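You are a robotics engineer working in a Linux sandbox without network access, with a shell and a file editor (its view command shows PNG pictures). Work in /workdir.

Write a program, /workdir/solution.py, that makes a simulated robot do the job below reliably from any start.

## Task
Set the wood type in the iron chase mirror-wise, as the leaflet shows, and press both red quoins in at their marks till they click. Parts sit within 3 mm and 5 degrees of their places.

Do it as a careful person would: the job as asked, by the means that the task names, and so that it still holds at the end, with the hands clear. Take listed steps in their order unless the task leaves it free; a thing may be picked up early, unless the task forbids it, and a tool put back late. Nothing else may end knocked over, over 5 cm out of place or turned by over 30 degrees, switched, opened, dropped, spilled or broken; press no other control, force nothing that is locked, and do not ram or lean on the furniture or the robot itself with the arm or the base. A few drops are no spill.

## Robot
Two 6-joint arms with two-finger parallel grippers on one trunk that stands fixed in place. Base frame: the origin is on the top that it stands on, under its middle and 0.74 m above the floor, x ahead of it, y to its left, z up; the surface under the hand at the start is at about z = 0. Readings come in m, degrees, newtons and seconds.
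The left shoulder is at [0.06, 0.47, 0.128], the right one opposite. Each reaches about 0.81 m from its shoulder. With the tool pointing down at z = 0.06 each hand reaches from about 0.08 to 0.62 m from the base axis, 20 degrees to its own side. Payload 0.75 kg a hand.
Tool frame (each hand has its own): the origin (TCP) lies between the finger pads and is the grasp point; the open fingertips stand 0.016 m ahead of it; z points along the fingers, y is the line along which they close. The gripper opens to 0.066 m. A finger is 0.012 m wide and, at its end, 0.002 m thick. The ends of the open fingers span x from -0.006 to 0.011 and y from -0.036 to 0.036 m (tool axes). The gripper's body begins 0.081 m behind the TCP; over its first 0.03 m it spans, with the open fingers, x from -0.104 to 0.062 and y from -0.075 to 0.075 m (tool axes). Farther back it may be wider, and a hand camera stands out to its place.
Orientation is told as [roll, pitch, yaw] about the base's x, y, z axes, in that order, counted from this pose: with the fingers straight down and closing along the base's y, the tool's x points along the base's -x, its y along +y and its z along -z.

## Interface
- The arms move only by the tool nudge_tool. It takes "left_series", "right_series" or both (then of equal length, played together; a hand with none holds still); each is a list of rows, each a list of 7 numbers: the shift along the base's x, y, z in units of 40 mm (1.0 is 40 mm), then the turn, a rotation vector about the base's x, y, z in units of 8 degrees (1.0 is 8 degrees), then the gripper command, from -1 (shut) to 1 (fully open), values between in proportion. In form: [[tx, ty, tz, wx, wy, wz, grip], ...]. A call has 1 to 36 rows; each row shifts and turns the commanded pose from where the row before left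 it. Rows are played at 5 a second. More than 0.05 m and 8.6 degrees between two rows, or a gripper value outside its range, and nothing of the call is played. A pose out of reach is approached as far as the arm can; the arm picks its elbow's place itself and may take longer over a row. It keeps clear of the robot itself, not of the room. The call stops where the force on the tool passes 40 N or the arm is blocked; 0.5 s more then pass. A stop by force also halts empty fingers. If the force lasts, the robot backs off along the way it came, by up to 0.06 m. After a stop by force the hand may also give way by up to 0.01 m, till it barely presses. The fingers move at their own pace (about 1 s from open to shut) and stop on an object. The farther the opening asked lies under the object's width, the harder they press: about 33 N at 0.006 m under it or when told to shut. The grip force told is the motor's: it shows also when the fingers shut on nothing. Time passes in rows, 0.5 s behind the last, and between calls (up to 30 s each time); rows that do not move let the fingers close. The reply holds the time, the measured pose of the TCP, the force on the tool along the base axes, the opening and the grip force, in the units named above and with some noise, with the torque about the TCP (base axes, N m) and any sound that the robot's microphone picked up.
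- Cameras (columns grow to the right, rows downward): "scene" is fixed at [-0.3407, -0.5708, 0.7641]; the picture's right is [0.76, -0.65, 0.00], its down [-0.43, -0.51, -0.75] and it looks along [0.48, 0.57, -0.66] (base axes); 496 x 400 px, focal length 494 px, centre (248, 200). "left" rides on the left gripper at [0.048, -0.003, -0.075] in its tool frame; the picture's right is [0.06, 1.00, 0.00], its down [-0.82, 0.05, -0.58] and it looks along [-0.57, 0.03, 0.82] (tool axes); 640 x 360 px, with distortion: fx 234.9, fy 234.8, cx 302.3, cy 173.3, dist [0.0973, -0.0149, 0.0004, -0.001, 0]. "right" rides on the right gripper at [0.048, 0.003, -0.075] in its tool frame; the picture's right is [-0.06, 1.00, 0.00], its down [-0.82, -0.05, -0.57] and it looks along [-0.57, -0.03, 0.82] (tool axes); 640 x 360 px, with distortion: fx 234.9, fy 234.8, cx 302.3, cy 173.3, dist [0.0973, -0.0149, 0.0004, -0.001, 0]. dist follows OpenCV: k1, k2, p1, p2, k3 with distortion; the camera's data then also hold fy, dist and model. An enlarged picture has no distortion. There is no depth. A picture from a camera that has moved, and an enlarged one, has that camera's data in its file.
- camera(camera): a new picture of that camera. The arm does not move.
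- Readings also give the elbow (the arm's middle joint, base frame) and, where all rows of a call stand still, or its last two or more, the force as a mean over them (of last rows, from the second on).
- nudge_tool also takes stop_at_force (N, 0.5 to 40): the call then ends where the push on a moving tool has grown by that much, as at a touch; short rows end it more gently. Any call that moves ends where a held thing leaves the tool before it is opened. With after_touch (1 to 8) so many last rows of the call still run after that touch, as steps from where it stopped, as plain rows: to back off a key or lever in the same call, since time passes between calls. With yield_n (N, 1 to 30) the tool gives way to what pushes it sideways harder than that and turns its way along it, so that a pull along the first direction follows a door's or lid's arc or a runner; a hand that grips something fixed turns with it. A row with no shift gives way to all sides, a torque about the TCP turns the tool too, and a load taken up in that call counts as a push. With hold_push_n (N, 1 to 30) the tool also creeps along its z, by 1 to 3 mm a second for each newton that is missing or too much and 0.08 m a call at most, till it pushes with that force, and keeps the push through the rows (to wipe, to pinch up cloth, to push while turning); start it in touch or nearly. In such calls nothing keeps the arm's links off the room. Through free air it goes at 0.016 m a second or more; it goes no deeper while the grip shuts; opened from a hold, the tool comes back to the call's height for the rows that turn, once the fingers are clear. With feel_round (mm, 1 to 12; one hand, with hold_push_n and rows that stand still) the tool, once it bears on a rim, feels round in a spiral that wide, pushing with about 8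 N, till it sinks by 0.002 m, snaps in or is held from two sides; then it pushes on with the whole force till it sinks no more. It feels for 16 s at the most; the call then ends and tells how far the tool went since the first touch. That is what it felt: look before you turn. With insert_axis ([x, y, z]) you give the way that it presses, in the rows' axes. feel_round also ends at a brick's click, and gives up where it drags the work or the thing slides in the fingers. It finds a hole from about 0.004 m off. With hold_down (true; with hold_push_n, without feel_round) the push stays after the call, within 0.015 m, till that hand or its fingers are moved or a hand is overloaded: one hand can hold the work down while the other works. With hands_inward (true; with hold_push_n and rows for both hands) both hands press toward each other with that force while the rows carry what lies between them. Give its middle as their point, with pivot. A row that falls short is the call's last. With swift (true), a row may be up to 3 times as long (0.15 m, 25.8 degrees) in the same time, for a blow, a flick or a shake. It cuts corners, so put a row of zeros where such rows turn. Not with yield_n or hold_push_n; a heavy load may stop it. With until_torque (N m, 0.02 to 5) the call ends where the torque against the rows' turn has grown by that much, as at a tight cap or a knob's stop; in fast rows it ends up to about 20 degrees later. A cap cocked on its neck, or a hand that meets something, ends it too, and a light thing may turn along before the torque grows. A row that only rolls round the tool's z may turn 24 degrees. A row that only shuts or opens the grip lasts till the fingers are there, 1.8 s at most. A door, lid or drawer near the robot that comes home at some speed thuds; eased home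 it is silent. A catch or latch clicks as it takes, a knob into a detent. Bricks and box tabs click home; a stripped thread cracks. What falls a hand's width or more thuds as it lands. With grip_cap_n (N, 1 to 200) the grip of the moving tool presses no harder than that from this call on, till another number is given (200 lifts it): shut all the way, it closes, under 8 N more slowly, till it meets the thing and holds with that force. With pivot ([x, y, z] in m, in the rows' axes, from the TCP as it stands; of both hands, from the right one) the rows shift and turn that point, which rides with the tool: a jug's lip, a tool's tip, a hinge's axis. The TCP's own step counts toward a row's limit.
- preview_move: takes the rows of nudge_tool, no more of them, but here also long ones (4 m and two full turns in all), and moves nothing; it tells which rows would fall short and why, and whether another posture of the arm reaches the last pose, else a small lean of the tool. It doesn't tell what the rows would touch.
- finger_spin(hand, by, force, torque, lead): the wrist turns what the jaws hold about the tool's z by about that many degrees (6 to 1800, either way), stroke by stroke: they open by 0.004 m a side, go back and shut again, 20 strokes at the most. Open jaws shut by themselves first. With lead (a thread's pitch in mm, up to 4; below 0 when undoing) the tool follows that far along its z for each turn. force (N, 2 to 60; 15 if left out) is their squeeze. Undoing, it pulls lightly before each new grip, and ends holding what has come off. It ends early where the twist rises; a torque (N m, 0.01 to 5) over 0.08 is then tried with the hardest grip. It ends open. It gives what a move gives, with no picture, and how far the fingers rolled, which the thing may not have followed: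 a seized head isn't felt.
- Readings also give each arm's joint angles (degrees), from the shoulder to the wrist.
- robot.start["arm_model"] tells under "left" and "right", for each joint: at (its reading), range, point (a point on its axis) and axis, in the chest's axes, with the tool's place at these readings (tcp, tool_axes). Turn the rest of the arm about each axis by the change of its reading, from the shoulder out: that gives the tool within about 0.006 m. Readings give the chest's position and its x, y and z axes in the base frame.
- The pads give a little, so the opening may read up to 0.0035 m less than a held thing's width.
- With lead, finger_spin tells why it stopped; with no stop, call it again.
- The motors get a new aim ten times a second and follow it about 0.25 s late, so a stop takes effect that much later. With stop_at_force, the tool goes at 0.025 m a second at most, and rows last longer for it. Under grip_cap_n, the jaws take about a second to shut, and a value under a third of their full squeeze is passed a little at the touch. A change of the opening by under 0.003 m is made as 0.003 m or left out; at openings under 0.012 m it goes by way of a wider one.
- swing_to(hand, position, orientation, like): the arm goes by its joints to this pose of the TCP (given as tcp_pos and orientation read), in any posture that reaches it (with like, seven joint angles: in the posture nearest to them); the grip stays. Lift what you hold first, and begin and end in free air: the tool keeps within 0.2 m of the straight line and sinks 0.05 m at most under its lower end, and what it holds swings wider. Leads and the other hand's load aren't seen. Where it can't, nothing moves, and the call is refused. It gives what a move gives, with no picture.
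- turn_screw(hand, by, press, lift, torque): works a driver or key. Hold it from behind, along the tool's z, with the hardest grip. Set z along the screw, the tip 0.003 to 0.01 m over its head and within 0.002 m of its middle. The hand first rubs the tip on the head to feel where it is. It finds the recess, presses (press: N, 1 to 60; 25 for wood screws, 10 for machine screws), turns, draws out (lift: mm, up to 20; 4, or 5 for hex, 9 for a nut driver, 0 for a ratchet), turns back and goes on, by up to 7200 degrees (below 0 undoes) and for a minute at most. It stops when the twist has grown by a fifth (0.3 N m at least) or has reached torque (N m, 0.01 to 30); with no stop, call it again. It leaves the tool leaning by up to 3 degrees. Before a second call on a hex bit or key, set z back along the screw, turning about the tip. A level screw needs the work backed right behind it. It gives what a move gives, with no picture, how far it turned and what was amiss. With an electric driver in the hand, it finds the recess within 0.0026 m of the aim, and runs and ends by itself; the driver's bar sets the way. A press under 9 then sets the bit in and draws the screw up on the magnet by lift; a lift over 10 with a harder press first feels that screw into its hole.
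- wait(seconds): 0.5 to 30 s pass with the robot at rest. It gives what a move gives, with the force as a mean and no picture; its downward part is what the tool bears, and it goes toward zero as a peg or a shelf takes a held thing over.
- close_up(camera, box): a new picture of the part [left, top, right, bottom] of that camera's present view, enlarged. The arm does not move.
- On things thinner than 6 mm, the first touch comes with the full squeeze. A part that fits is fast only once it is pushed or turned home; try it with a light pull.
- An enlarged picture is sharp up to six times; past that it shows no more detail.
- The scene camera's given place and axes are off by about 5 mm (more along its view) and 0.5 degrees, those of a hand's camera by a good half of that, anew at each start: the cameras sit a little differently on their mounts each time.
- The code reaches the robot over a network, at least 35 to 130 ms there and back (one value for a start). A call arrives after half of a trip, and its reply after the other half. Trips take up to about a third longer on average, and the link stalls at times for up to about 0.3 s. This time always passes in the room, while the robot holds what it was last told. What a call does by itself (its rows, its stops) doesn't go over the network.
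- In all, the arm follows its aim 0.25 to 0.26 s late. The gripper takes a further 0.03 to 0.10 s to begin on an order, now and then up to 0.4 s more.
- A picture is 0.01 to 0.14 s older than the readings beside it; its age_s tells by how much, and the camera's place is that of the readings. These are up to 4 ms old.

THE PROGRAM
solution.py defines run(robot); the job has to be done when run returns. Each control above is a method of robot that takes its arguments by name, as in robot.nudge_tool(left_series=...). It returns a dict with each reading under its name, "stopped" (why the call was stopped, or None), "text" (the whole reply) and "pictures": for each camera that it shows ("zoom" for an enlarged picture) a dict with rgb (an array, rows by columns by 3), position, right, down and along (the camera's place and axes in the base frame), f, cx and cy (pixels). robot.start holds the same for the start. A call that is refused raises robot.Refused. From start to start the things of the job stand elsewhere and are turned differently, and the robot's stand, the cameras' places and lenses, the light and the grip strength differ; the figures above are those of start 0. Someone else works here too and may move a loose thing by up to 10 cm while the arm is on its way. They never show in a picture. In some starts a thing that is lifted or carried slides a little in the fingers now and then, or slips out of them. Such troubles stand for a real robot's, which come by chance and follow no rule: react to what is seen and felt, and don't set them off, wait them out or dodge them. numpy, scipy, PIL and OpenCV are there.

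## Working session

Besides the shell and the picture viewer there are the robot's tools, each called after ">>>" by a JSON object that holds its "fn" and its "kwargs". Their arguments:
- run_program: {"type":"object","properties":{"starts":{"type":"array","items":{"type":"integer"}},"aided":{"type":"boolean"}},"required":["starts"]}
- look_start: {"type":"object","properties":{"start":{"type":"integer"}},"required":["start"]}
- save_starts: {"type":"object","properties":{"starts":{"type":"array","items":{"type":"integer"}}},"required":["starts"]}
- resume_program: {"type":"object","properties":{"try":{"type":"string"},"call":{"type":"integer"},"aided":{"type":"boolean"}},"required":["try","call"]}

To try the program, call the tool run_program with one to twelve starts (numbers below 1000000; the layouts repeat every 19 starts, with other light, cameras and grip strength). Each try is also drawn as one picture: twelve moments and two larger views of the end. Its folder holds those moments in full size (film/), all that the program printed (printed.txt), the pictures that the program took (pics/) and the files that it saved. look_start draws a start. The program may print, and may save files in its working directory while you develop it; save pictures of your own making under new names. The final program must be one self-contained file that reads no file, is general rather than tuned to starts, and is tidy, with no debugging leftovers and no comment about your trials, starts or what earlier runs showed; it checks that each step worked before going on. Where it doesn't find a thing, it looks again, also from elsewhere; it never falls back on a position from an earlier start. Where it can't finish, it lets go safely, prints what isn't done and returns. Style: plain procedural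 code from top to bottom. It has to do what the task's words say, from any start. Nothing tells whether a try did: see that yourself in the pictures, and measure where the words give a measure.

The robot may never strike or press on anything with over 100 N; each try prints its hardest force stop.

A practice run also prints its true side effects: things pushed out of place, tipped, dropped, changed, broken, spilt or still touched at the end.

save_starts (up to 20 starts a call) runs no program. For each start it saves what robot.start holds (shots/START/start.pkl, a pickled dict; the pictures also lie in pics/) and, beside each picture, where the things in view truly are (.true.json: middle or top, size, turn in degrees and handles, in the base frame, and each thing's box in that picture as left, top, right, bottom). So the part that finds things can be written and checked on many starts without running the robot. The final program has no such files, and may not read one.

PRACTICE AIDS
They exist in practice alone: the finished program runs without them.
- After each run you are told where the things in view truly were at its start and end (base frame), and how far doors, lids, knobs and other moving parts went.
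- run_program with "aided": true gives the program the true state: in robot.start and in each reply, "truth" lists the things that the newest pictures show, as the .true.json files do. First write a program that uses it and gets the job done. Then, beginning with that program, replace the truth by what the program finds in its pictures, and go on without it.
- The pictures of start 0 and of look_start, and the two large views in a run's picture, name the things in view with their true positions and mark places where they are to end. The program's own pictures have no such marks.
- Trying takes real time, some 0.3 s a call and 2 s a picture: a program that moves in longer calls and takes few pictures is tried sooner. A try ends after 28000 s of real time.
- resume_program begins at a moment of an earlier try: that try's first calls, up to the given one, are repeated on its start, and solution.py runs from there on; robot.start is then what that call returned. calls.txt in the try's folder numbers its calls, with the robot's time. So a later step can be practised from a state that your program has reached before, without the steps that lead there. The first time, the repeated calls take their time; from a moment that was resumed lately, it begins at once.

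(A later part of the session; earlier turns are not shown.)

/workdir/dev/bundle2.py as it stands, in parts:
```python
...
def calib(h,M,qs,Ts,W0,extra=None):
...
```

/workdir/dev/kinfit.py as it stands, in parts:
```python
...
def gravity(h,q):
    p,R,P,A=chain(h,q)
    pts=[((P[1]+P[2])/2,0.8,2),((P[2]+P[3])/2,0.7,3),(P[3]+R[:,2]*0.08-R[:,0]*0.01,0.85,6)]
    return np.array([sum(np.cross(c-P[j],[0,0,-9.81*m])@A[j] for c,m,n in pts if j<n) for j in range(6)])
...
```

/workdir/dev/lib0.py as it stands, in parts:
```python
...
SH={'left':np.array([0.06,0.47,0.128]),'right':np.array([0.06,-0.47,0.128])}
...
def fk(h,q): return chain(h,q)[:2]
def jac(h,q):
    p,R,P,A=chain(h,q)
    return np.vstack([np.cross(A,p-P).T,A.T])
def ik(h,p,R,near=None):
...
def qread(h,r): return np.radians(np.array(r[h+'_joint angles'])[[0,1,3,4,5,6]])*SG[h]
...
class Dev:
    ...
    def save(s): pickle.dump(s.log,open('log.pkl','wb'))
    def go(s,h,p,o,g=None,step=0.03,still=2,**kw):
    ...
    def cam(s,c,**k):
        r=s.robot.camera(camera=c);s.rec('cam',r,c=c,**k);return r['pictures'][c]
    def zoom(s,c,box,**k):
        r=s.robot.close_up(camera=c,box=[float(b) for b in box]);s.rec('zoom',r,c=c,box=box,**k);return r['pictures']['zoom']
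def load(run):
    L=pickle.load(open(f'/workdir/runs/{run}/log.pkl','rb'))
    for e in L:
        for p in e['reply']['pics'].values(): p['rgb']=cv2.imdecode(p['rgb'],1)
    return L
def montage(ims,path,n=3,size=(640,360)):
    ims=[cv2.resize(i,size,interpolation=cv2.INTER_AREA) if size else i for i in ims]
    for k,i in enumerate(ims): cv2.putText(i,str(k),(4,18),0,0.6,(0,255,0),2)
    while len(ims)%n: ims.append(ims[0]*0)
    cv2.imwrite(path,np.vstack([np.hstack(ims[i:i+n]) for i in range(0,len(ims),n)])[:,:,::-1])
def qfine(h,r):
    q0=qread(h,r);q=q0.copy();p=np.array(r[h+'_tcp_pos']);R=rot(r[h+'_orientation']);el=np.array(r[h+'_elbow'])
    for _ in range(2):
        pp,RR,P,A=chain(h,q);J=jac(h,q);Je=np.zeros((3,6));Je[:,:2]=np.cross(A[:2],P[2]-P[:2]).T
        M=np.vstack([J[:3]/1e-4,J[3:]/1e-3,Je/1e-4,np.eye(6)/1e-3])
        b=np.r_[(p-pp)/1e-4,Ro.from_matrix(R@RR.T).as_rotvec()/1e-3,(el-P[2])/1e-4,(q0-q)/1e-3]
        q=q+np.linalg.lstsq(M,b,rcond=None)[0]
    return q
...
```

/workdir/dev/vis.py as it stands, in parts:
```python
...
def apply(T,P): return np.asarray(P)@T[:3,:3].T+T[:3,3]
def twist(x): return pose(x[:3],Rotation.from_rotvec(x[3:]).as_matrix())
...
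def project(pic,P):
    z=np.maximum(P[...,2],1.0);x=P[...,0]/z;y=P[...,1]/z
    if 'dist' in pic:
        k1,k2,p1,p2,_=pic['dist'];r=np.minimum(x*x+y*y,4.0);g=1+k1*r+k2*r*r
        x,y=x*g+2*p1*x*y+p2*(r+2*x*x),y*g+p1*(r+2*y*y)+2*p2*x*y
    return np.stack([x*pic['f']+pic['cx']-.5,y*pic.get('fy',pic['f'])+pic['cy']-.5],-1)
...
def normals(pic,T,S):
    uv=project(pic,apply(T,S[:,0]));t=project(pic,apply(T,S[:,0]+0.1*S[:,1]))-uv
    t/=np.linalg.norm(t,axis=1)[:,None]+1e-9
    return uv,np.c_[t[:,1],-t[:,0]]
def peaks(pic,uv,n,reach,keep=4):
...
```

View /workdir/view/a.png

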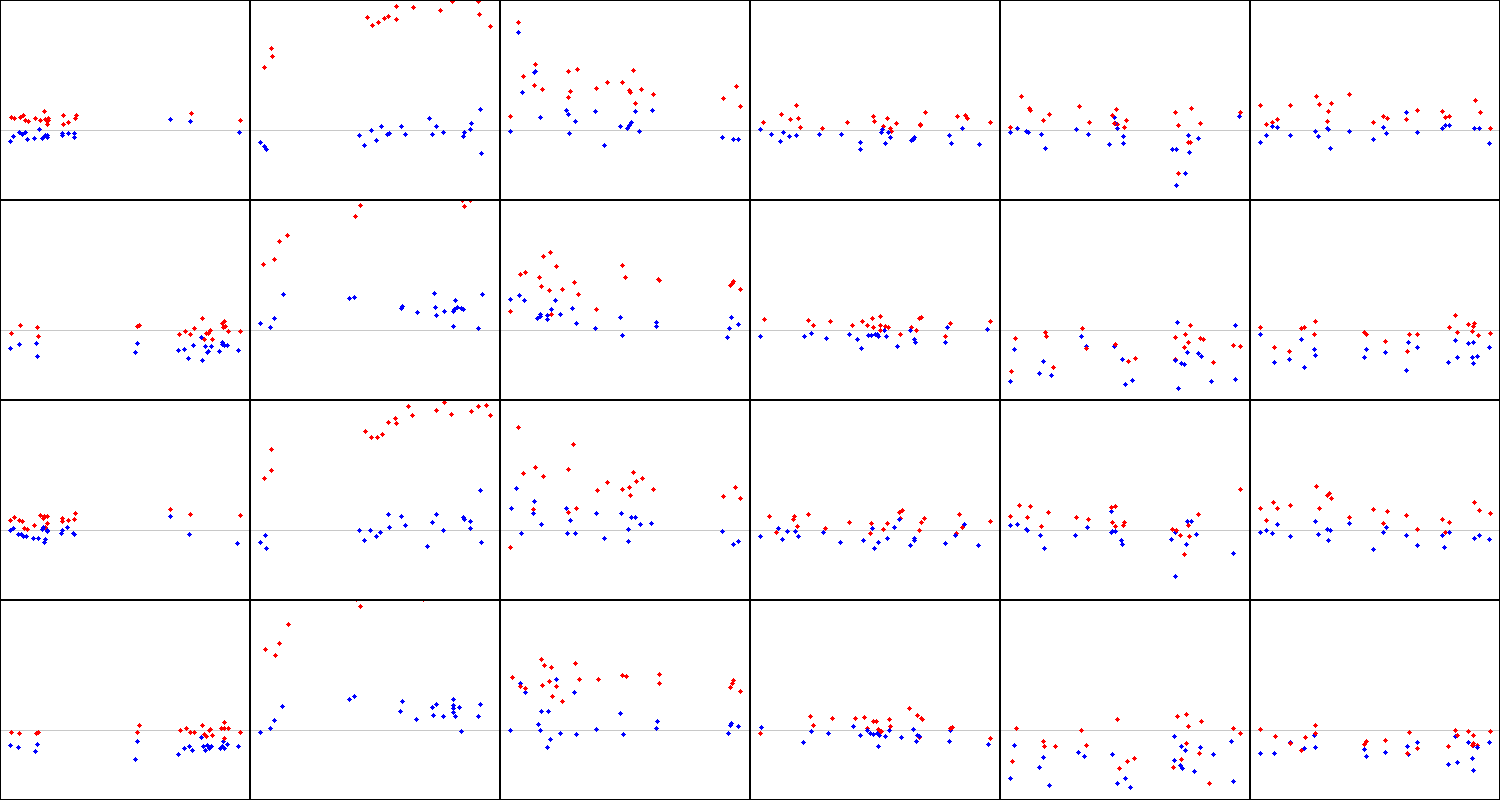

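```bash
cd /workdir; cat > dev/band2.py <<'EOF'
import sys; sys.path.insert(0,'/workdir/dev')
from kinfit import *
out={}
for run in ('010_start0','010_start20'):
    L=[e for e in load(run) if 'sign' in e]
    for h in SH:
        E=[e for e in L if e['h']==h]
        Q=np.array([qfine(h,e['reply']) for e in E]);D=(Q-[ik(h,*e['cmd'][h]) for e in E]);S=np.array([e['sign'] for e in E]);Gv=np.array([gravity(h,q) for q in Q])
        W=np.diag([1000]*3+[250]*3);rows=[];rhs=[]
        for q,d,s,g in zip(Q,D,S,Gv):
            J=W@jac(h,q)
            F=np.c_[np.diag(-s),np.diag(g)[:,[1,2,4]],np.diag(-s*g)[:,1]]*np.pi/180
            rows.append(np.c_[J@F,np.eye(6)]);rhs.append(J@d)
        A=np.vstack(rows);b=np.concatenate(rhs);x=np.linalg.lstsq(A,b,rcond=None)[0];r=(b-A@x).reshape(-1,6)
        print(run,h,'fric',x[:6].round(2),'g',x[6:10].round(3),'off',x[10:13].round(1),np.degrees(x[13:]/250).round(2))
        print('    res mm',r[:,:3].std(0).round(2),'deg',np.degrees(r[:,3:]/250).std(0).round(2),'pair corr',[round(np.corrcoef(r[::2,j],r[1::2,j])[0,1],2).item() for j in range(6)])
        out[run,h]=r
for h in SH: print([round(np.corrcoef(out['010_start0',h][:,j],out['010_start20',h][:,j])[0,1],2).item() for j in range(6)])
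EOF
python3 dev/band2.py
```

```text
010_start0 left fric [0.17 0.5  0.35 0.13 0.18 0.16] g [0.19  0.118 0.024 0.101] off [0.2 0.8 0.6] [ 0.02  0.   -0.08]
    res mm [0.56 0.65 0.93] deg [0.14 0.15 0.12] pair corr [0.14, -0.08, 0.6, 0.36, -0.11, -0.2]
010_start0 right fric [0.18 0.48 0.36 0.11 0.17 0.19] g [ 0.182  0.104 -0.096  0.085] off [ 1.4 -0.6 -3.5] [-0.06  0.05  0.06]
    res mm [0.63 0.5  1.7 ] deg [0.14 0.12 0.12] pair corr [0.69, 0.23, 0.8, 0.05, 0.27, 0.27]
010_start20 left fric [0.14 0.47 0.38 0.13 0.17 0.22] g [0.178 0.136 0.001 0.082] off [0.4 0.6 0.7] [-0.02 -0.02 -0.08]
    res mm [0.53 0.65 0.73] deg [0.14 0.15 0.14] pair corr [0.45, 0.53, 0.33, 0.08, -0.38, 0.21]
010_start20 right fric [0.16 0.58 0.45 0.1  0.22 0.11] g [ 0.186  0.108 -0.158  0.085] off [ 1.4 -0.5 -3.4] [-0.05  0.06  0.1 ]
    res mm [0.61 0.43 1.81] deg [0.14 0.14 0.12] pair corr [0.59, 0.06, 0.8, 0.22, 0.15, 0.2]
[0.3, 0.46, 0.64, 0.21, -0.03, 0.13]
[0.62, 0.21, 0.87, 0.28, 0.12, 0.2]
```

```bash
cd /workdir; cat >> dev/band2.py <<'EOF'
np.set_printoptions(linewidth=250)
for run in ('010_start0','010_start20'):
    for h in SH: print(run,h,out[run,h][:,2].round(0).astype(int))
L=load('010_start0');print([ (i,round(e['reply']['time_s']-L[i-1]['reply']['time_s'],1)) for i,e in enumerate(L) if e['h']=='right'][:14])
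E=[e for e in L if 'sign' in e and e['h']=='right'];print(np.array([e['cmd']['right'][0] for e in E[::2]]).T.round(2))
EOF
python3 dev/band2.py | tail -9; head -c 1500 runs/010_start0/calls.txt | cut -c1-250; grep -c -i short runs/010_start0/calls.txt
```

```text
[0.62, 0.21, 0.87, 0.28, 0.12, 0.2]
010_start0 left [-1 -1 -1 -1 -1 -1  1  0  1  0 -1  0  1  0 -3 -1 -1 -1  0  0  0 -1  0  0  0  1 -1  0  1  1  0  0  0  2  1  0  1  1  2  1  0 -1  1  2]
010_start0 right [ 3  2  2  3  1  2  1  1  1  2  2  1  1  3  2  0  1  2 -1  1  1  1  1  1  0 -1 -1 -1 -2 -1 -1 -2 -2 -1 -1 -2 -3 -2 -2 -3 -1 -1 -4 -2]
010_start20 left [-1 -1 -1 -2  0  1  0  0  1  0  0  0 -1  0 -2  0  0  0 -1  0  0  0 -1  0  0  0  0  0  0  1  0  0  1  0  0  0  1  0  1  0  1  0  0  2]
010_start20 right [ 3  2  2  2  1  2  0  2  1  1  1  1  2  1  1  0  1  2  2  3  1  1  1  0  0  0 -1 -1 -1 -1 -3  1 -2 -1 -2 -2 -2 -2 -2 -3 -3 -2 -4 -3]
[(56, 6.1), (57, 2.6), (58, 7.7), (59, 5.0), (60, 2.6), (61, 7.7), (62, 5.8), (63, 2.6), (64, 3.3), (65, 2.6), (66, 6.5), (67, 2.6), (68, 6.7), (69, 2.6)]
[[ 0.32  0.28  0.4   0.26  0.18  0.28  0.26  0.32  0.21  0.26  0.27  0.32  0.33  0.3   0.28  0.31  0.39  0.25  0.28  0.26  0.38  0.26]
 [-0.01 -0.02 -0.14 -0.03 -0.28 -0.    0.01 -0.05 -0.3   0.02 -0.39 -0.05 -0.14 -0.03 -0.38 -0.06 -0.4  -0.07 -0.03 -0.02 -0.38  0.04]
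 [ 0.11  0.1   0.1   0.13  0.11  0.1   0.12  0.1   0.11  0.13  0.11  0.11  0.09  0.11  0.1   0.12  0.13  0.09  0.11  0.12  0.14  0.09]]
1 1.1 s swing_to
2 2.1 s swing_to
3 2.2 s preview_move
4 2.2 s preview_move
5 6.0 s nudge_tool
6 8.5 s nudge_tool
7 14.7 s nudge_tool
8 17.2 s nudge_tool
9 25.1 s nudge_tool
10 28.1 s nudge_tool
11 30.6 s nudge_tool
12 38.4 s nudge_tool
13 43.0 s nudge_tool
14 45.5 s nudge_tool
15 52.7 s nudge_tool
16 55.2 s nudge_tool
17 63.0 s nudge_tool
18 65.6 s nudge_tool
19 68.1 s nudge_tool
20 75.9 s nudge_tool
21 77.0 s nudge_tool
22 79.6 s nudge_tool
23 87.0 s nudge_tool
24 89.6 s nudge_tool
25 97.3 s nudge_tool
26 101.3 s nudge_tool
27 103.8 s nudge_tool
28 108.8 s nudge_tool
29 111.3 s nudge_tool
30 117.7 s nudge_tool
31 120.3 s nudge_tool
32 128.0 s nudge_tool
33 130.0 s nudge_tool
34 132.5 s nudge_tool
35 137.7 s nudge_tool
36 140.2 s nudge_tool
37 146.2 s nudge_tool
38 148.9 s nudge_tool
39 152.5 s nudge_tool
40 155.0 s nudge_tool
41 162.8 s nudge_tool
42 167.9 s nudge_tool
43 170.5 s nudge_tool
44 175.6 s nudge_tool
45 178.2 s nudge_tool
46 185.9 s nudge_tool
47 189.3 s nudge_tool
48 191.9 s nudge_tool
49 199.0 s nudge_tool
50 201.6 s nudge_tool
51 209.3 s nudge_tool
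52 211.3 s nudge_tool
53 213.9 s nudge_tool
54 221.6 s nudge_tool
55 223.2 s nudge_tool
56 225.7 s nudge_tool
57 229.9 s nudge_tool
58 232.5 s nudge_tool
59 239.0 s nudge_tool
60 245.6 s nudge_tool
61 251.7 s nudge_tool
62 254.3 s nudge_tool
63 262.0 s nudge_tool
64 267.0 s nudge_tool
65 269.6 s nudge_tool
66 277.3 s nudge_tool
67 283.1 s nudge_tool
68 285.7 s nudge_tool
69 289.0 s nudge_tool
70 291.6 s nudge_tool
0
```

```bash
cd /workdir; python3 - <<'EOF'
import sys; sys.path.insert(0,'dev')
from lib0 import *
import json,glob
for s in range(19):
    r=pickle.load(open(f'shots/{s}/start.pkl','rb'))
    e=[np.round((fk(h,qread(h,r))[0]-r[h+'_tcp_pos'])*1000,1) for h in SH]
    print(s,e[0],e[1],r['chest position'],np.round(r['left_tcp_pos'],2),np.round(r['right_tcp_pos'],2),round(r['pictures']['left']['f']),round(r['pictures']['right']['f']))
ims=[cv2.imread(f'shots/{s}/pics/000_scene.png')[:,:,::-1].copy() for s in range(1,13)]
montage(ims,'view/a.png',4,(496,400))
EOF
cat > solution.py <<'EOF'
import sys; sys.path.insert(0,'/workdir/dev')
from lib0 import *
def run(robot):
    d=Dev(robot);d.verbose=False
    d.go('right',[0.36,-0.40,0.16],[0,0,0])
    d.go('left',[0.30,0.40,0.06],[0,0,90])
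    for g in(1,0.6,0.27,0,-0.3,-0.6,-0.8,-1):
        r=d.go('left',[0.30,0.46,0.07],[0,0,90],g,still=6);d.cam('left');d.zoom('left',[180,70,430,210])
    d.go('left',[0.30,0.3,0.2],[0,0,0],1)
    d.go('right',[0.33,-0.18,0.17],[40,0,-90],1)
    for g in (1,-1):
      for yaw in(0,-45,-90,-135,-180,-220):
        r=d.go('left',[0.33,0.06,0.15],[0,0,yaw],g,still=6)
        if r: d.cam('right')
    d.save()
EOF
```

```text
0 [-0.   0.2 -0.2] [0.1 0.1 0.2] [0.0002, -0.0, 0.128] [0.41 0.35 0.22] [ 0.4  -0.47  0.2 ] 235 235
1 [-0.1 -0.   0.1] [ 0.3 -0.2 -0.1] [0.0001, -0.0001, 0.128] [0.29 0.2  0.3 ] [ 0.35 -0.03  0.21] 235 235
2 [ 0.1 -0.2 -0.1] [-0.1  0.1  0.2] [-0.0, -0.0002, 0.1279] [0.31 0.17 0.28] [ 0.33 -0.12  0.25] 235 235
3 [-0.  -0.2 -0.7] [ 0.1 -0.1  0.2] [-0.0002, 0.0, 0.1281] [0.3  0.19 0.27] [ 0.34 -0.08  0.22] 235 235
4 [0.2 0.1 0.1] [ 0.2 -0.3  0.3] [0.0, -0.0, 0.1279] [0.34 0.38 0.27] [ 0.35 -0.05  0.21] 235 235
5 [-0.1 -0.3 -0.3] [-0.5  0.  -0.2] [0.0001, 0.0001, 0.1281] [0.28 0.31 0.35] [0.29 0.01 0.21] 235 235
6 [-0.1  0.1 -0.6] [ 0.1 -0.3 -0. ] [-0.0001, -0.0, 0.128] [0.32 0.15 0.27] [ 0.33 -0.12  0.22] 235 235
7 [-0.2 -0.  -0.3] [ 0.  -0.3 -0.1] [-0.0, -0.0001, 0.128] [0.33 0.12 0.25] [ 0.34 -0.1   0.22] 235 235
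8 [-0.3 -0.1 -0.4] [ 0.2 -0.3 -0.3] [-0.0001, -0.0002, 0.1281] [0.29 0.2  0.31] [ 0.34 -0.11  0.25] 235 235
9 [ 0.2 -0.1 -0. ] [ 0.5 -0.2 -0.2] [0.0, 0.0002, 0.1278] [0.33 0.13 0.22] [ 0.33 -0.13  0.22] 235 235
10 [ 0.5  0.2 -0.7] [ 0.1 -0.4 -0. ] [0.0001, 0.0, 0.128] [0.33 0.13 0.27] [ 0.34 -0.1   0.22] 235 235
11 [-0.4 -0.5  0.1] [-0.1 -0.5 -0.3] [-0.0, -0.0001, 0.128] [0.29 0.01 0.21] [ 0.33 -0.25  0.25] 235 235
12 [-0.1  0.1 -0.6] [-0.1 -0.1 -0.3] [-0.0001, -0.0001, 0.128] [0.33 0.14 0.22] [ 0.33 -0.14  0.22] 235 235
13 [ 0.2  0.1 -0.2] [-0.5 -0.2 -0.1] [0.0, -0.0001, 0.128] [0.4  0.32 0.22] [ 0.34 -0.09  0.24] 235 235
14 [-0.1 -0.  -0. ] [-0.1 -0.  -0.1] [0.0, -0.0002, 0.128] [0.29 0.2  0.29] [ 0.35 -0.05  0.21] 235 235
15 [ 0.2 -0.4 -0.3] [-0.1 -0.  -0.3] [0.0002, -0.0, 0.128] [0.35 0.06 0.21] [ 0.29 -0.2   0.27] 235 235
16 [ 0.1 -0.2 -0.2] [-0.1 -0.  -0.5] [-0.0, -0.0, 0.1279] [0.34 0.44 0.31] [ 0.4  -0.47  0.2 ] 235 235
17 [0.  0.3 0.1] [ 0.2 -0.2  0.5] [0.0001, 0.0002, 0.1281] [0.4  0.39 0.25] [ 0.29 -0.02  0.24] 235 235
18 [-0.3  0.  -0.2] [ 0.2  0.  -0.1] [0.0001, -0.0, 0.1279] [0.33 0.13 0.25] [ 0.33 -0.13  0.22] 235 235
```

View /workdir/view/a.png

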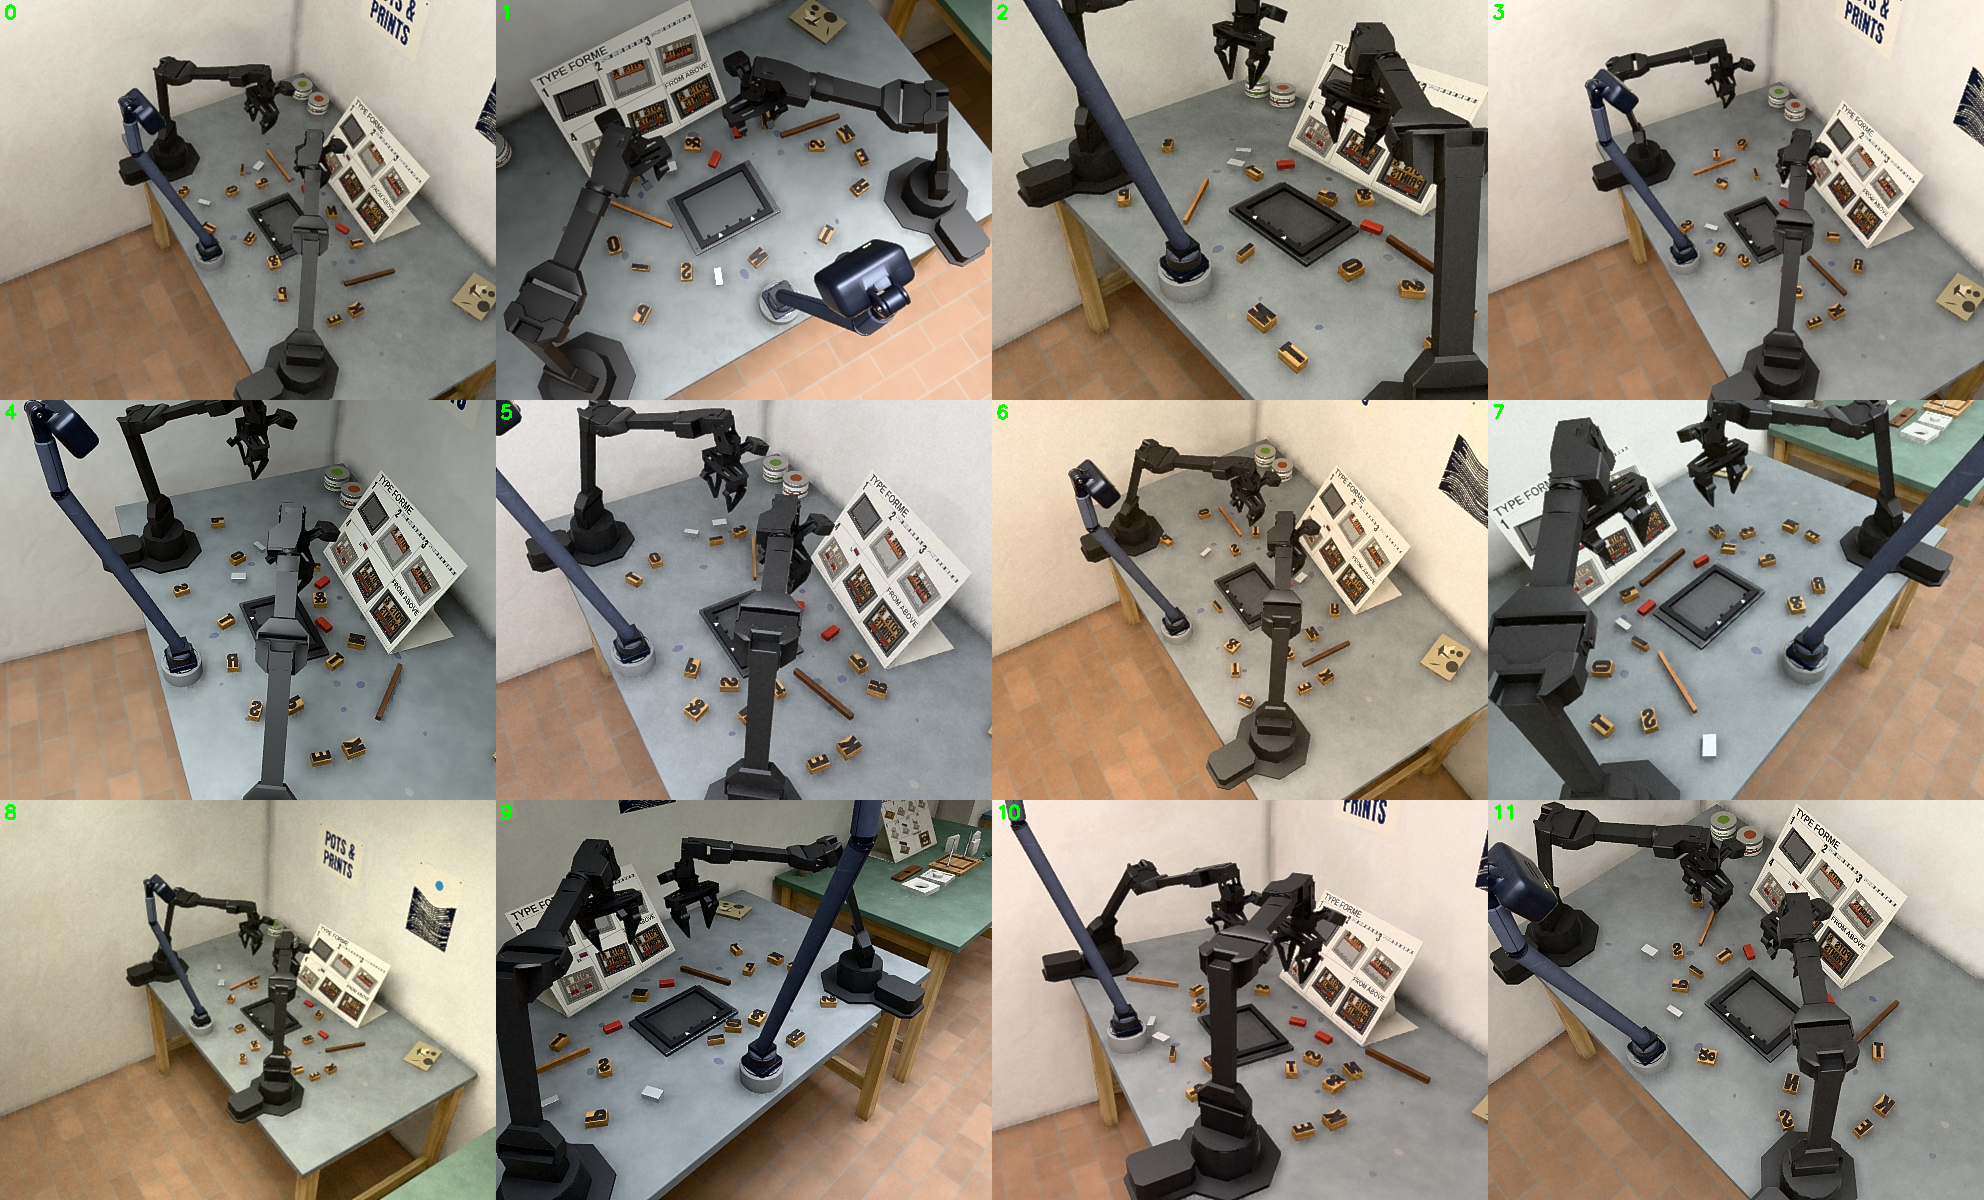

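>>> {"fn": "run_program", "kwargs": {"starts": [0]}}

```text
start 0: the program ran to its end; ended at 69 s after 52 calls; force stops 0; side effects: none; picture: runs/011_start0/film.png
truly, at the start (base frame, m): letter p block middle [0.109, -0.023, 0.012], turned 157.0 degrees; letter o block middle [0.318, 0.181, 0.012], turned 28.0 degrees; letter t block middle [0.366, -0.162, 0.012], turned 69.0 degrees; letter s block middle [0.446, 0.377, 0.012], turned -167.0 degrees; wide spacer middle [0.424, 0.047, 0.008], turned -162.0 degrees; ampersand block middle [0.289, -0.214, 0.012], turned 163.0 degrees; thin reglet middle [0.266, 0.317, 0.008], turned 141.0 degrees; letter p block middle [0.014, 0.31, 0.012], turned 65.0 degrees; letter r block middle [0.504, -0.312, 0.012], turned 177.0 degrees; letter i block middle [0.159, 0.295, 0.012], turned -111.0 degrees; letter n block middle [0.158, -0.152, 0.012], turned -13.0 degrees; letter t block middle [0.097, 0.174, 0.012], turned 144.0 degrees; letter s block middle [0.326, -0.283, 0.012], turned 133.0 degrees; narrow spacer middle [0.147, 0.074, 0.008], turned 179.0 degrees; thick reglet middle [0.056, -0.241, 0.008], turned -98.0 degrees; wedge quoin middle [0.386, 0.152, 0.008], turned -175.0 degrees
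truly, at the end (base frame, m): letter p block middle [0.109, -0.023, 0.012], turned 157.0 degrees; letter o block middle [0.318, 0.181, 0.012], turned 28.0 degrees; letter t block middle [0.366, -0.162, 0.012], turned 69.0 degrees; letter s block middle [0.446, 0.377, 0.012], turned -167.0 degrees; wide spacer middle [0.424, 0.047, 0.008], turned -162.0 degrees; ampersand block middle [0.289, -0.214, 0.012], turned 163.0 degrees; thin reglet middle [0.266, 0.317, 0.008], turned 141.0 degrees; letter p block middle [0.014, 0.31, 0.012], turned 65.0 degrees; letter r block middle [0.504, -0.312, 0.012], turned 177.0 degrees; letter i block middle [0.159, 0.295, 0.012], turned -111.0 degrees; letter n block middle [0.158, -0.152, 0.012], turned -13.0 degrees; letter t block middle [0.097, 0.174, 0.012], turned 144.0 degrees; letter s block middle [0.326, -0.283, 0.012], turned 133.0 degrees; narrow spacer middle [0.147, 0.074, 0.008], turned 179.0 degrees; thick reglet middle [0.056, -0.241, 0.008], turned -98.0 degrees; wedge quoin middle [0.386, 0.152, 0.008], turned -175.0 degrees
UNREACH right [ 0.33 -0.18  0.17] [40, 0, -90] [ 1.1167 -0.0557  1.9941 -0.7552  1.0022  3.0434]
```

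```bash
cd /workdir; python3 - <<'EOF'
import sys; sys.path.insert(0,'dev')
from lib0 import *
L=load('011_start0');ims=[]
for e in L:
    if e['kind']=='cam' and e['c']=='left':
        print(e['last']['left_width'],end=' ')
        im=e['reply']['pics']['left']['rgb'];ims.append(((im/255.)**0.5*255).astype(np.uint8))
montage([ims[i] for i in(0,2,4,5,6,7)],'view/a.png',2,(960,540))
EOF
```

```text
0.0661 0.0529 0.0419 0.0329 0.023 0.013 0.0059 0.0 
```

View /workdir/view/a.png

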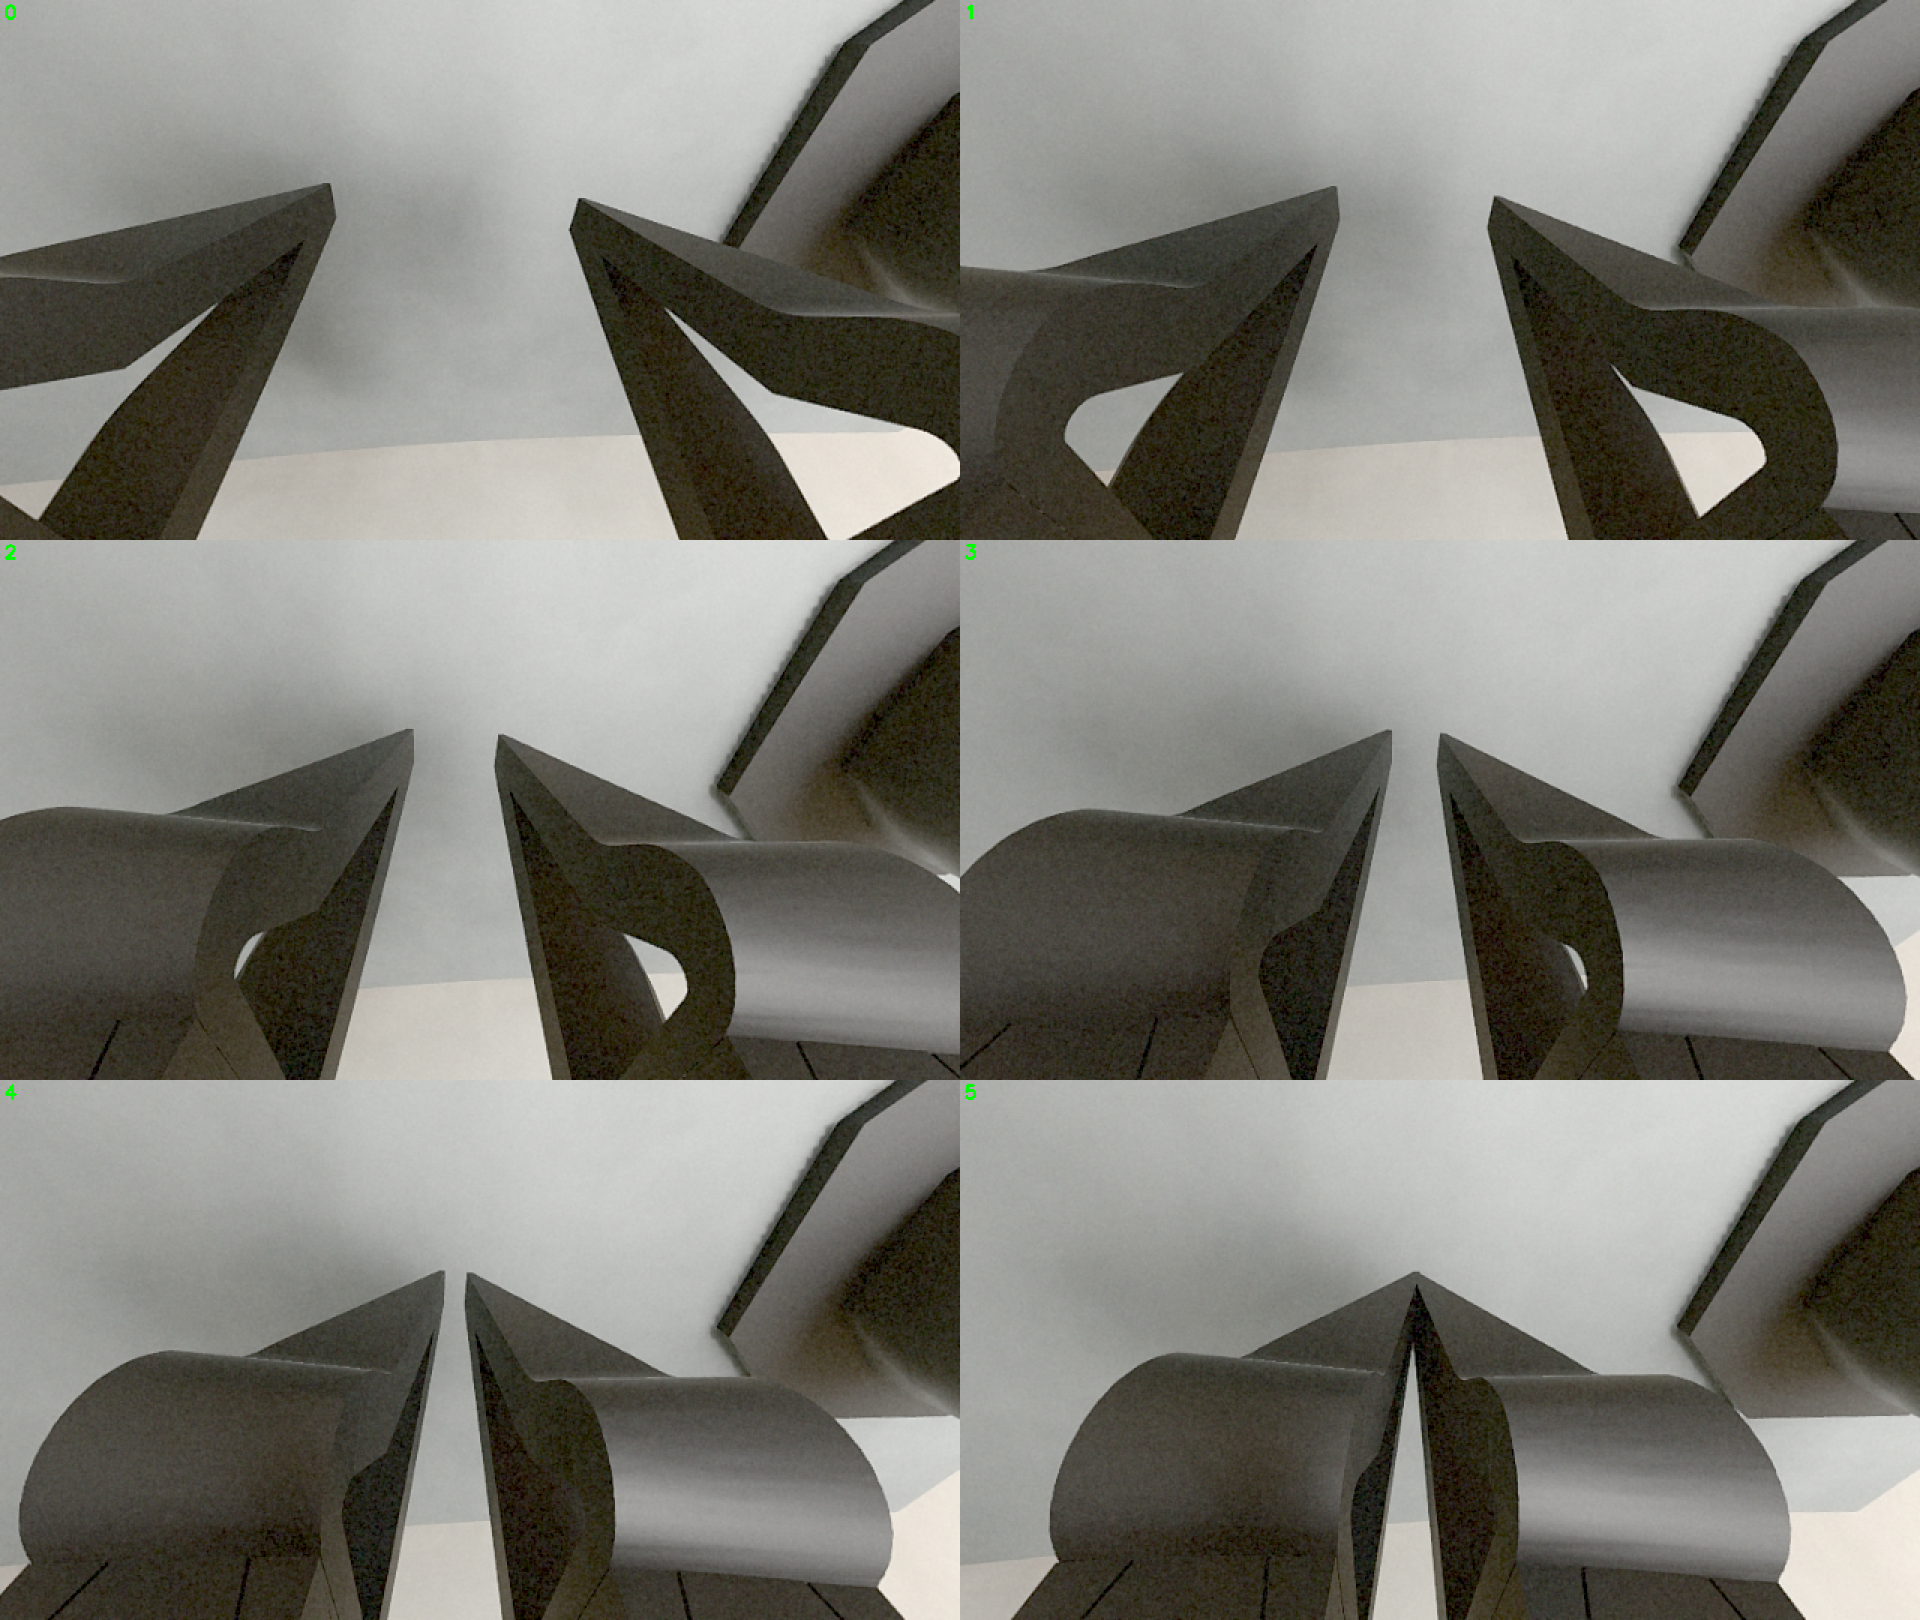

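```bash
cd /workdir; cat > dev/finger.py <<'EOF'
import sys; sys.path.insert(0,'/workdir/dev')
from bundle2 import *
G,items,M=pickle.load(open('dev/b6.pkl','rb'))
x,r,_=calib('left',M['left'],[m[1] for m in items[:72]],[m[0] for m in items[:72]],np.array([282,2,10.]))
print(x.round(2));C=M['left']@twist(x[9:15]/[1,1,1,100,100,100]);print(M['left'],C)
L=load('011_start0');V=[(e['last']['left_width']*1000,e['reply']['pics']['left'],L[i+1]['reply']['pics']['zoom']) for i,e in enumerate(L) if e['kind']=='cam' and e['c']=='left']
# hand-picked points (1.5x montage): opening, side, u, v
pts={'tipA':[(66.1,-1,330,183),(66.1,1,579,198),(41.9,-1,1337-960,186),(41.9,1,1494-960,196),(23,-1,413,729-540),(23,1,499,734-540),(13,-1,1391-960,730-540),(13,1,1440-960,733-540)],
'tipB':[(66.1,-1,336,217),(66.1,1,570,230),(41.9,-1,1339-960,218),(41.9,1,1488-960,227),(23,-1,414,762-540),(23,1,495,766-540)],
'knee':[(66.1,-1,125,283),(66.1,1,790,314),(41.9,-1,1200-960,287),(41.9,1,1640-960,307),(23,-1,320,830-540),(23,1,600,843-540)],
'kneeB':[(66.1,-1,125,368),(66.1,1,773,393),(41.9,-1,1187-960,372),(41.9,1,1632-960,386),(23,-1,320,911-540)],
'hole':[(66.1,-1,304,239),(66.1,1,603,254),(41.9,-1,1317-960,243),(41.9,1,1514-960,257),(23,-1,398,787-540),(23,1,510,790-540)],
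'bowtop':[(23,-1,65,807-540),(13,-1,1085-960,809-540),(5.9,-1,168,1351-1080),(0,-1,1175-960,1353-1080),(0,1,1670-960,1374-1080),(5.9,1,765,1377-1080)],
'bowside':[(5.9,-1,20,1520-1080),(0,-1,1050-960,1520-1080),(0,1,1790-960,1545-1080),(5.9,1,893,1545-1080),(13,1,1906-960,1000-540)],
'bowin':[(41.9,1,1838-960,450),(23,1,735,985-540),(13,1,1624-960,985-540),(5.9,1,615,1525-1080),(23,-1,195,980-540),(13,-1,1230-960,980-540)],
}
pic=V[0][1]
for k,P in pts.items():
    P=np.array(P);uv=(P[:,2:]+.5)/1.5-.5
    f=lambda x:(project(pic,apply(inv(C),np.c_[np.full(len(P),x[0]),P[:,1]*(P[:,0]/2+x[1])+x[3],np.full(len(P),x[2])]))-uv).ravel()
    s=least_squares(f,[0,0,0,0]);print(k,s.x.round(2),np.abs(s.fun).max().round(2))
pickle.dump((C,V),open('dev/f1.pkl','wb'))
EOF
python3 dev/finger.py
```

```text
[-0.3  -0.35  0.9   1.24  0.96 -0.45 -0.05  4.77  3.11  1.27 -3.27  2.68 -0.83 -1.74  1.84]
[[  0.0589  -0.8167  -0.5741  47.6861]
 [  0.9983   0.0484   0.0336  -2.6938]
 [  0.0003  -0.5751   0.8181 -75.4698]
 [  0.       0.       0.       1.    ]] [[  0.0339  -0.8127  -0.5817  48.8924]
 [  0.9994   0.0298   0.0165  -1.4927]
 [  0.0039  -0.5819   0.8132 -71.3961]
 [  0.       0.       0.       1.    ]]
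tipA [ 8.52  0.08 16.5   0.27] 2.32
tipB [-1.38  0.15 16.55  0.18] 2.09
knee [ 19.86   5.54 -38.52   0.43] 4.23
kneeB [ 10.89   5.84 -43.2   -0.12] 4.66
hole [ 2.57  1.9  -2.12  0.28] 3.81
bowtop [ 28.58  22.33 -46.29   0.42] 6.58
bowside [ 26.58  22.05 -59.43  -0.13] 4.81
bowin [ 22.37   8.04 -57.03   0.45] 6.0
```

```bash
cd /workdir; cat > dev/finger2.py <<'EOF'
import sys; sys.path.insert(0,'/workdir/dev')
from bundle2 import *
C,V=pickle.load(open('dev/f1.pkl','rb'))
def lines(x,w):
    xa,xb,ta,zt,xa2,ya2,xb2,yb2,y0=x[:9];out=[]
    for s in(-1,1):
        E=np.array([[[xa,ta,zt],[xa2,ya2,-25]],[[xb,0,zt],[xb2,yb2,-50]],[[xa,0,zt],[xb,0,zt]]],float)
        E[...,1]=s*(E[...,1]+w/2+y0);out.append(E)
    return np.concatenate(out)
def cam(x): return inv(twist([0,x[9],0,x[11]/100,0,x[10]/100])@C)
x=np.array([8.5,-1.4,1,16.5,17,13,-8,4,0,0,-2.5,0])
t=np.linspace(0.06,0.94,20)[:,None]
for it,reach in enumerate((10,8,5,3,3,2)):
    obs=[]
    for w,pic,z in V:
        for p in(pic,z):
            E=lines(x,w);P=(E[:,None,0]+t*(E[:,1]-E[:,0])[:,None]).reshape(-1,3);D=np.repeat(E[:,1]-E[:,0],len(t),0)
            uv,n=normals(p,cam(x),np.stack([P,D/np.linalg.norm(D,axis=1)[:,None]],1))
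            off,pw=peaks(p,uv,n,reach*(2 if p is z else 1),1);ins=(uv>4).all(1)&(uv<[635,355]).all(1)&(pw[:,0]>0.99)
            if w<10: ins&=np.repeat([1,0,0,1,0,0],len(t))>0
            if w<1: ins&=False
            obs.append((w,p,n,(uv*n).sum(1)+off[:,0],ins))
    def res(x):
        o=[]
        for w,p,n,at,ins in obs:
            E=lines(x,w);P=(E[:,None,0]+t*(E[:,1]-E[:,0])[:,None]).reshape(-1,3)
            o.append(((project(p,apply(cam(x),P))*n).sum(1)-at)[ins])
        return np.r_[np.concatenate(o),x[11]*1]
    s=least_squares(res,x,loss='cauchy',f_scale=0.5);x=s.x;print(x.round(2),np.median(np.abs(s.fun)).round(2),len(s.fun))
print(inv(cam(x)))
ims=[]
for w,p,n,at,ins in [obs[i] for i in(1,5,9,11)]:
    E=lines(x,w);P=(E[:,None,0]+t*(E[:,1]-E[:,0])[:,None]).reshape(-1,3);im=((p['rgb']/255.)**.5*255).astype(np.uint8)
    for u in project(p,apply(cam(x),P)): cv2.circle(im,tuple(u.round().astype(int).tolist()),1,(255,0,0),-1)
    ims.append(im)
montage(ims,'view/a.png',2)
pickle.dump((inv(cam(x)),V),open('dev/f2.pkl','wb'))
EOF
python3 dev/finger2.py
```

```text
[  8.62  -1.25   1.78  16.36  17.29  18.   -21.37   6.09  -0.1   -0.07  -2.59  -0.16] 0.18 1281
[  8.63  -1.3    1.93  16.35  16.87  20.24 -24.97   6.68  -0.1   -0.09  -2.62  -0.25] 0.17 1322
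[  8.64  -1.31   1.94  16.35  16.78  20.57 -25.1    6.7   -0.1   -0.09  -2.64  -0.27] 0.17 1307
[  8.64  -1.3    1.94  16.35  16.77  20.58 -25.1    6.7   -0.1   -0.09  -2.64  -0.27] 0.16 1306
[  8.64  -1.3    1.94  16.35  16.78  20.56 -25.1    6.7   -0.1   -0.09  -2.63  -0.27] 0.16 1307
[  8.64  -1.3    1.94  16.35  16.77  20.58 -25.1    6.7   -0.1   -0.09  -2.63  -0.27] 0.16 1306
[[  0.0602  -0.8116  -0.581   48.8335]
 [  0.9982   0.0496   0.034   -3.0671]
 [  0.0012  -0.582    0.8132 -71.39  ]
 [  0.       0.       0.       1.    ]]
```

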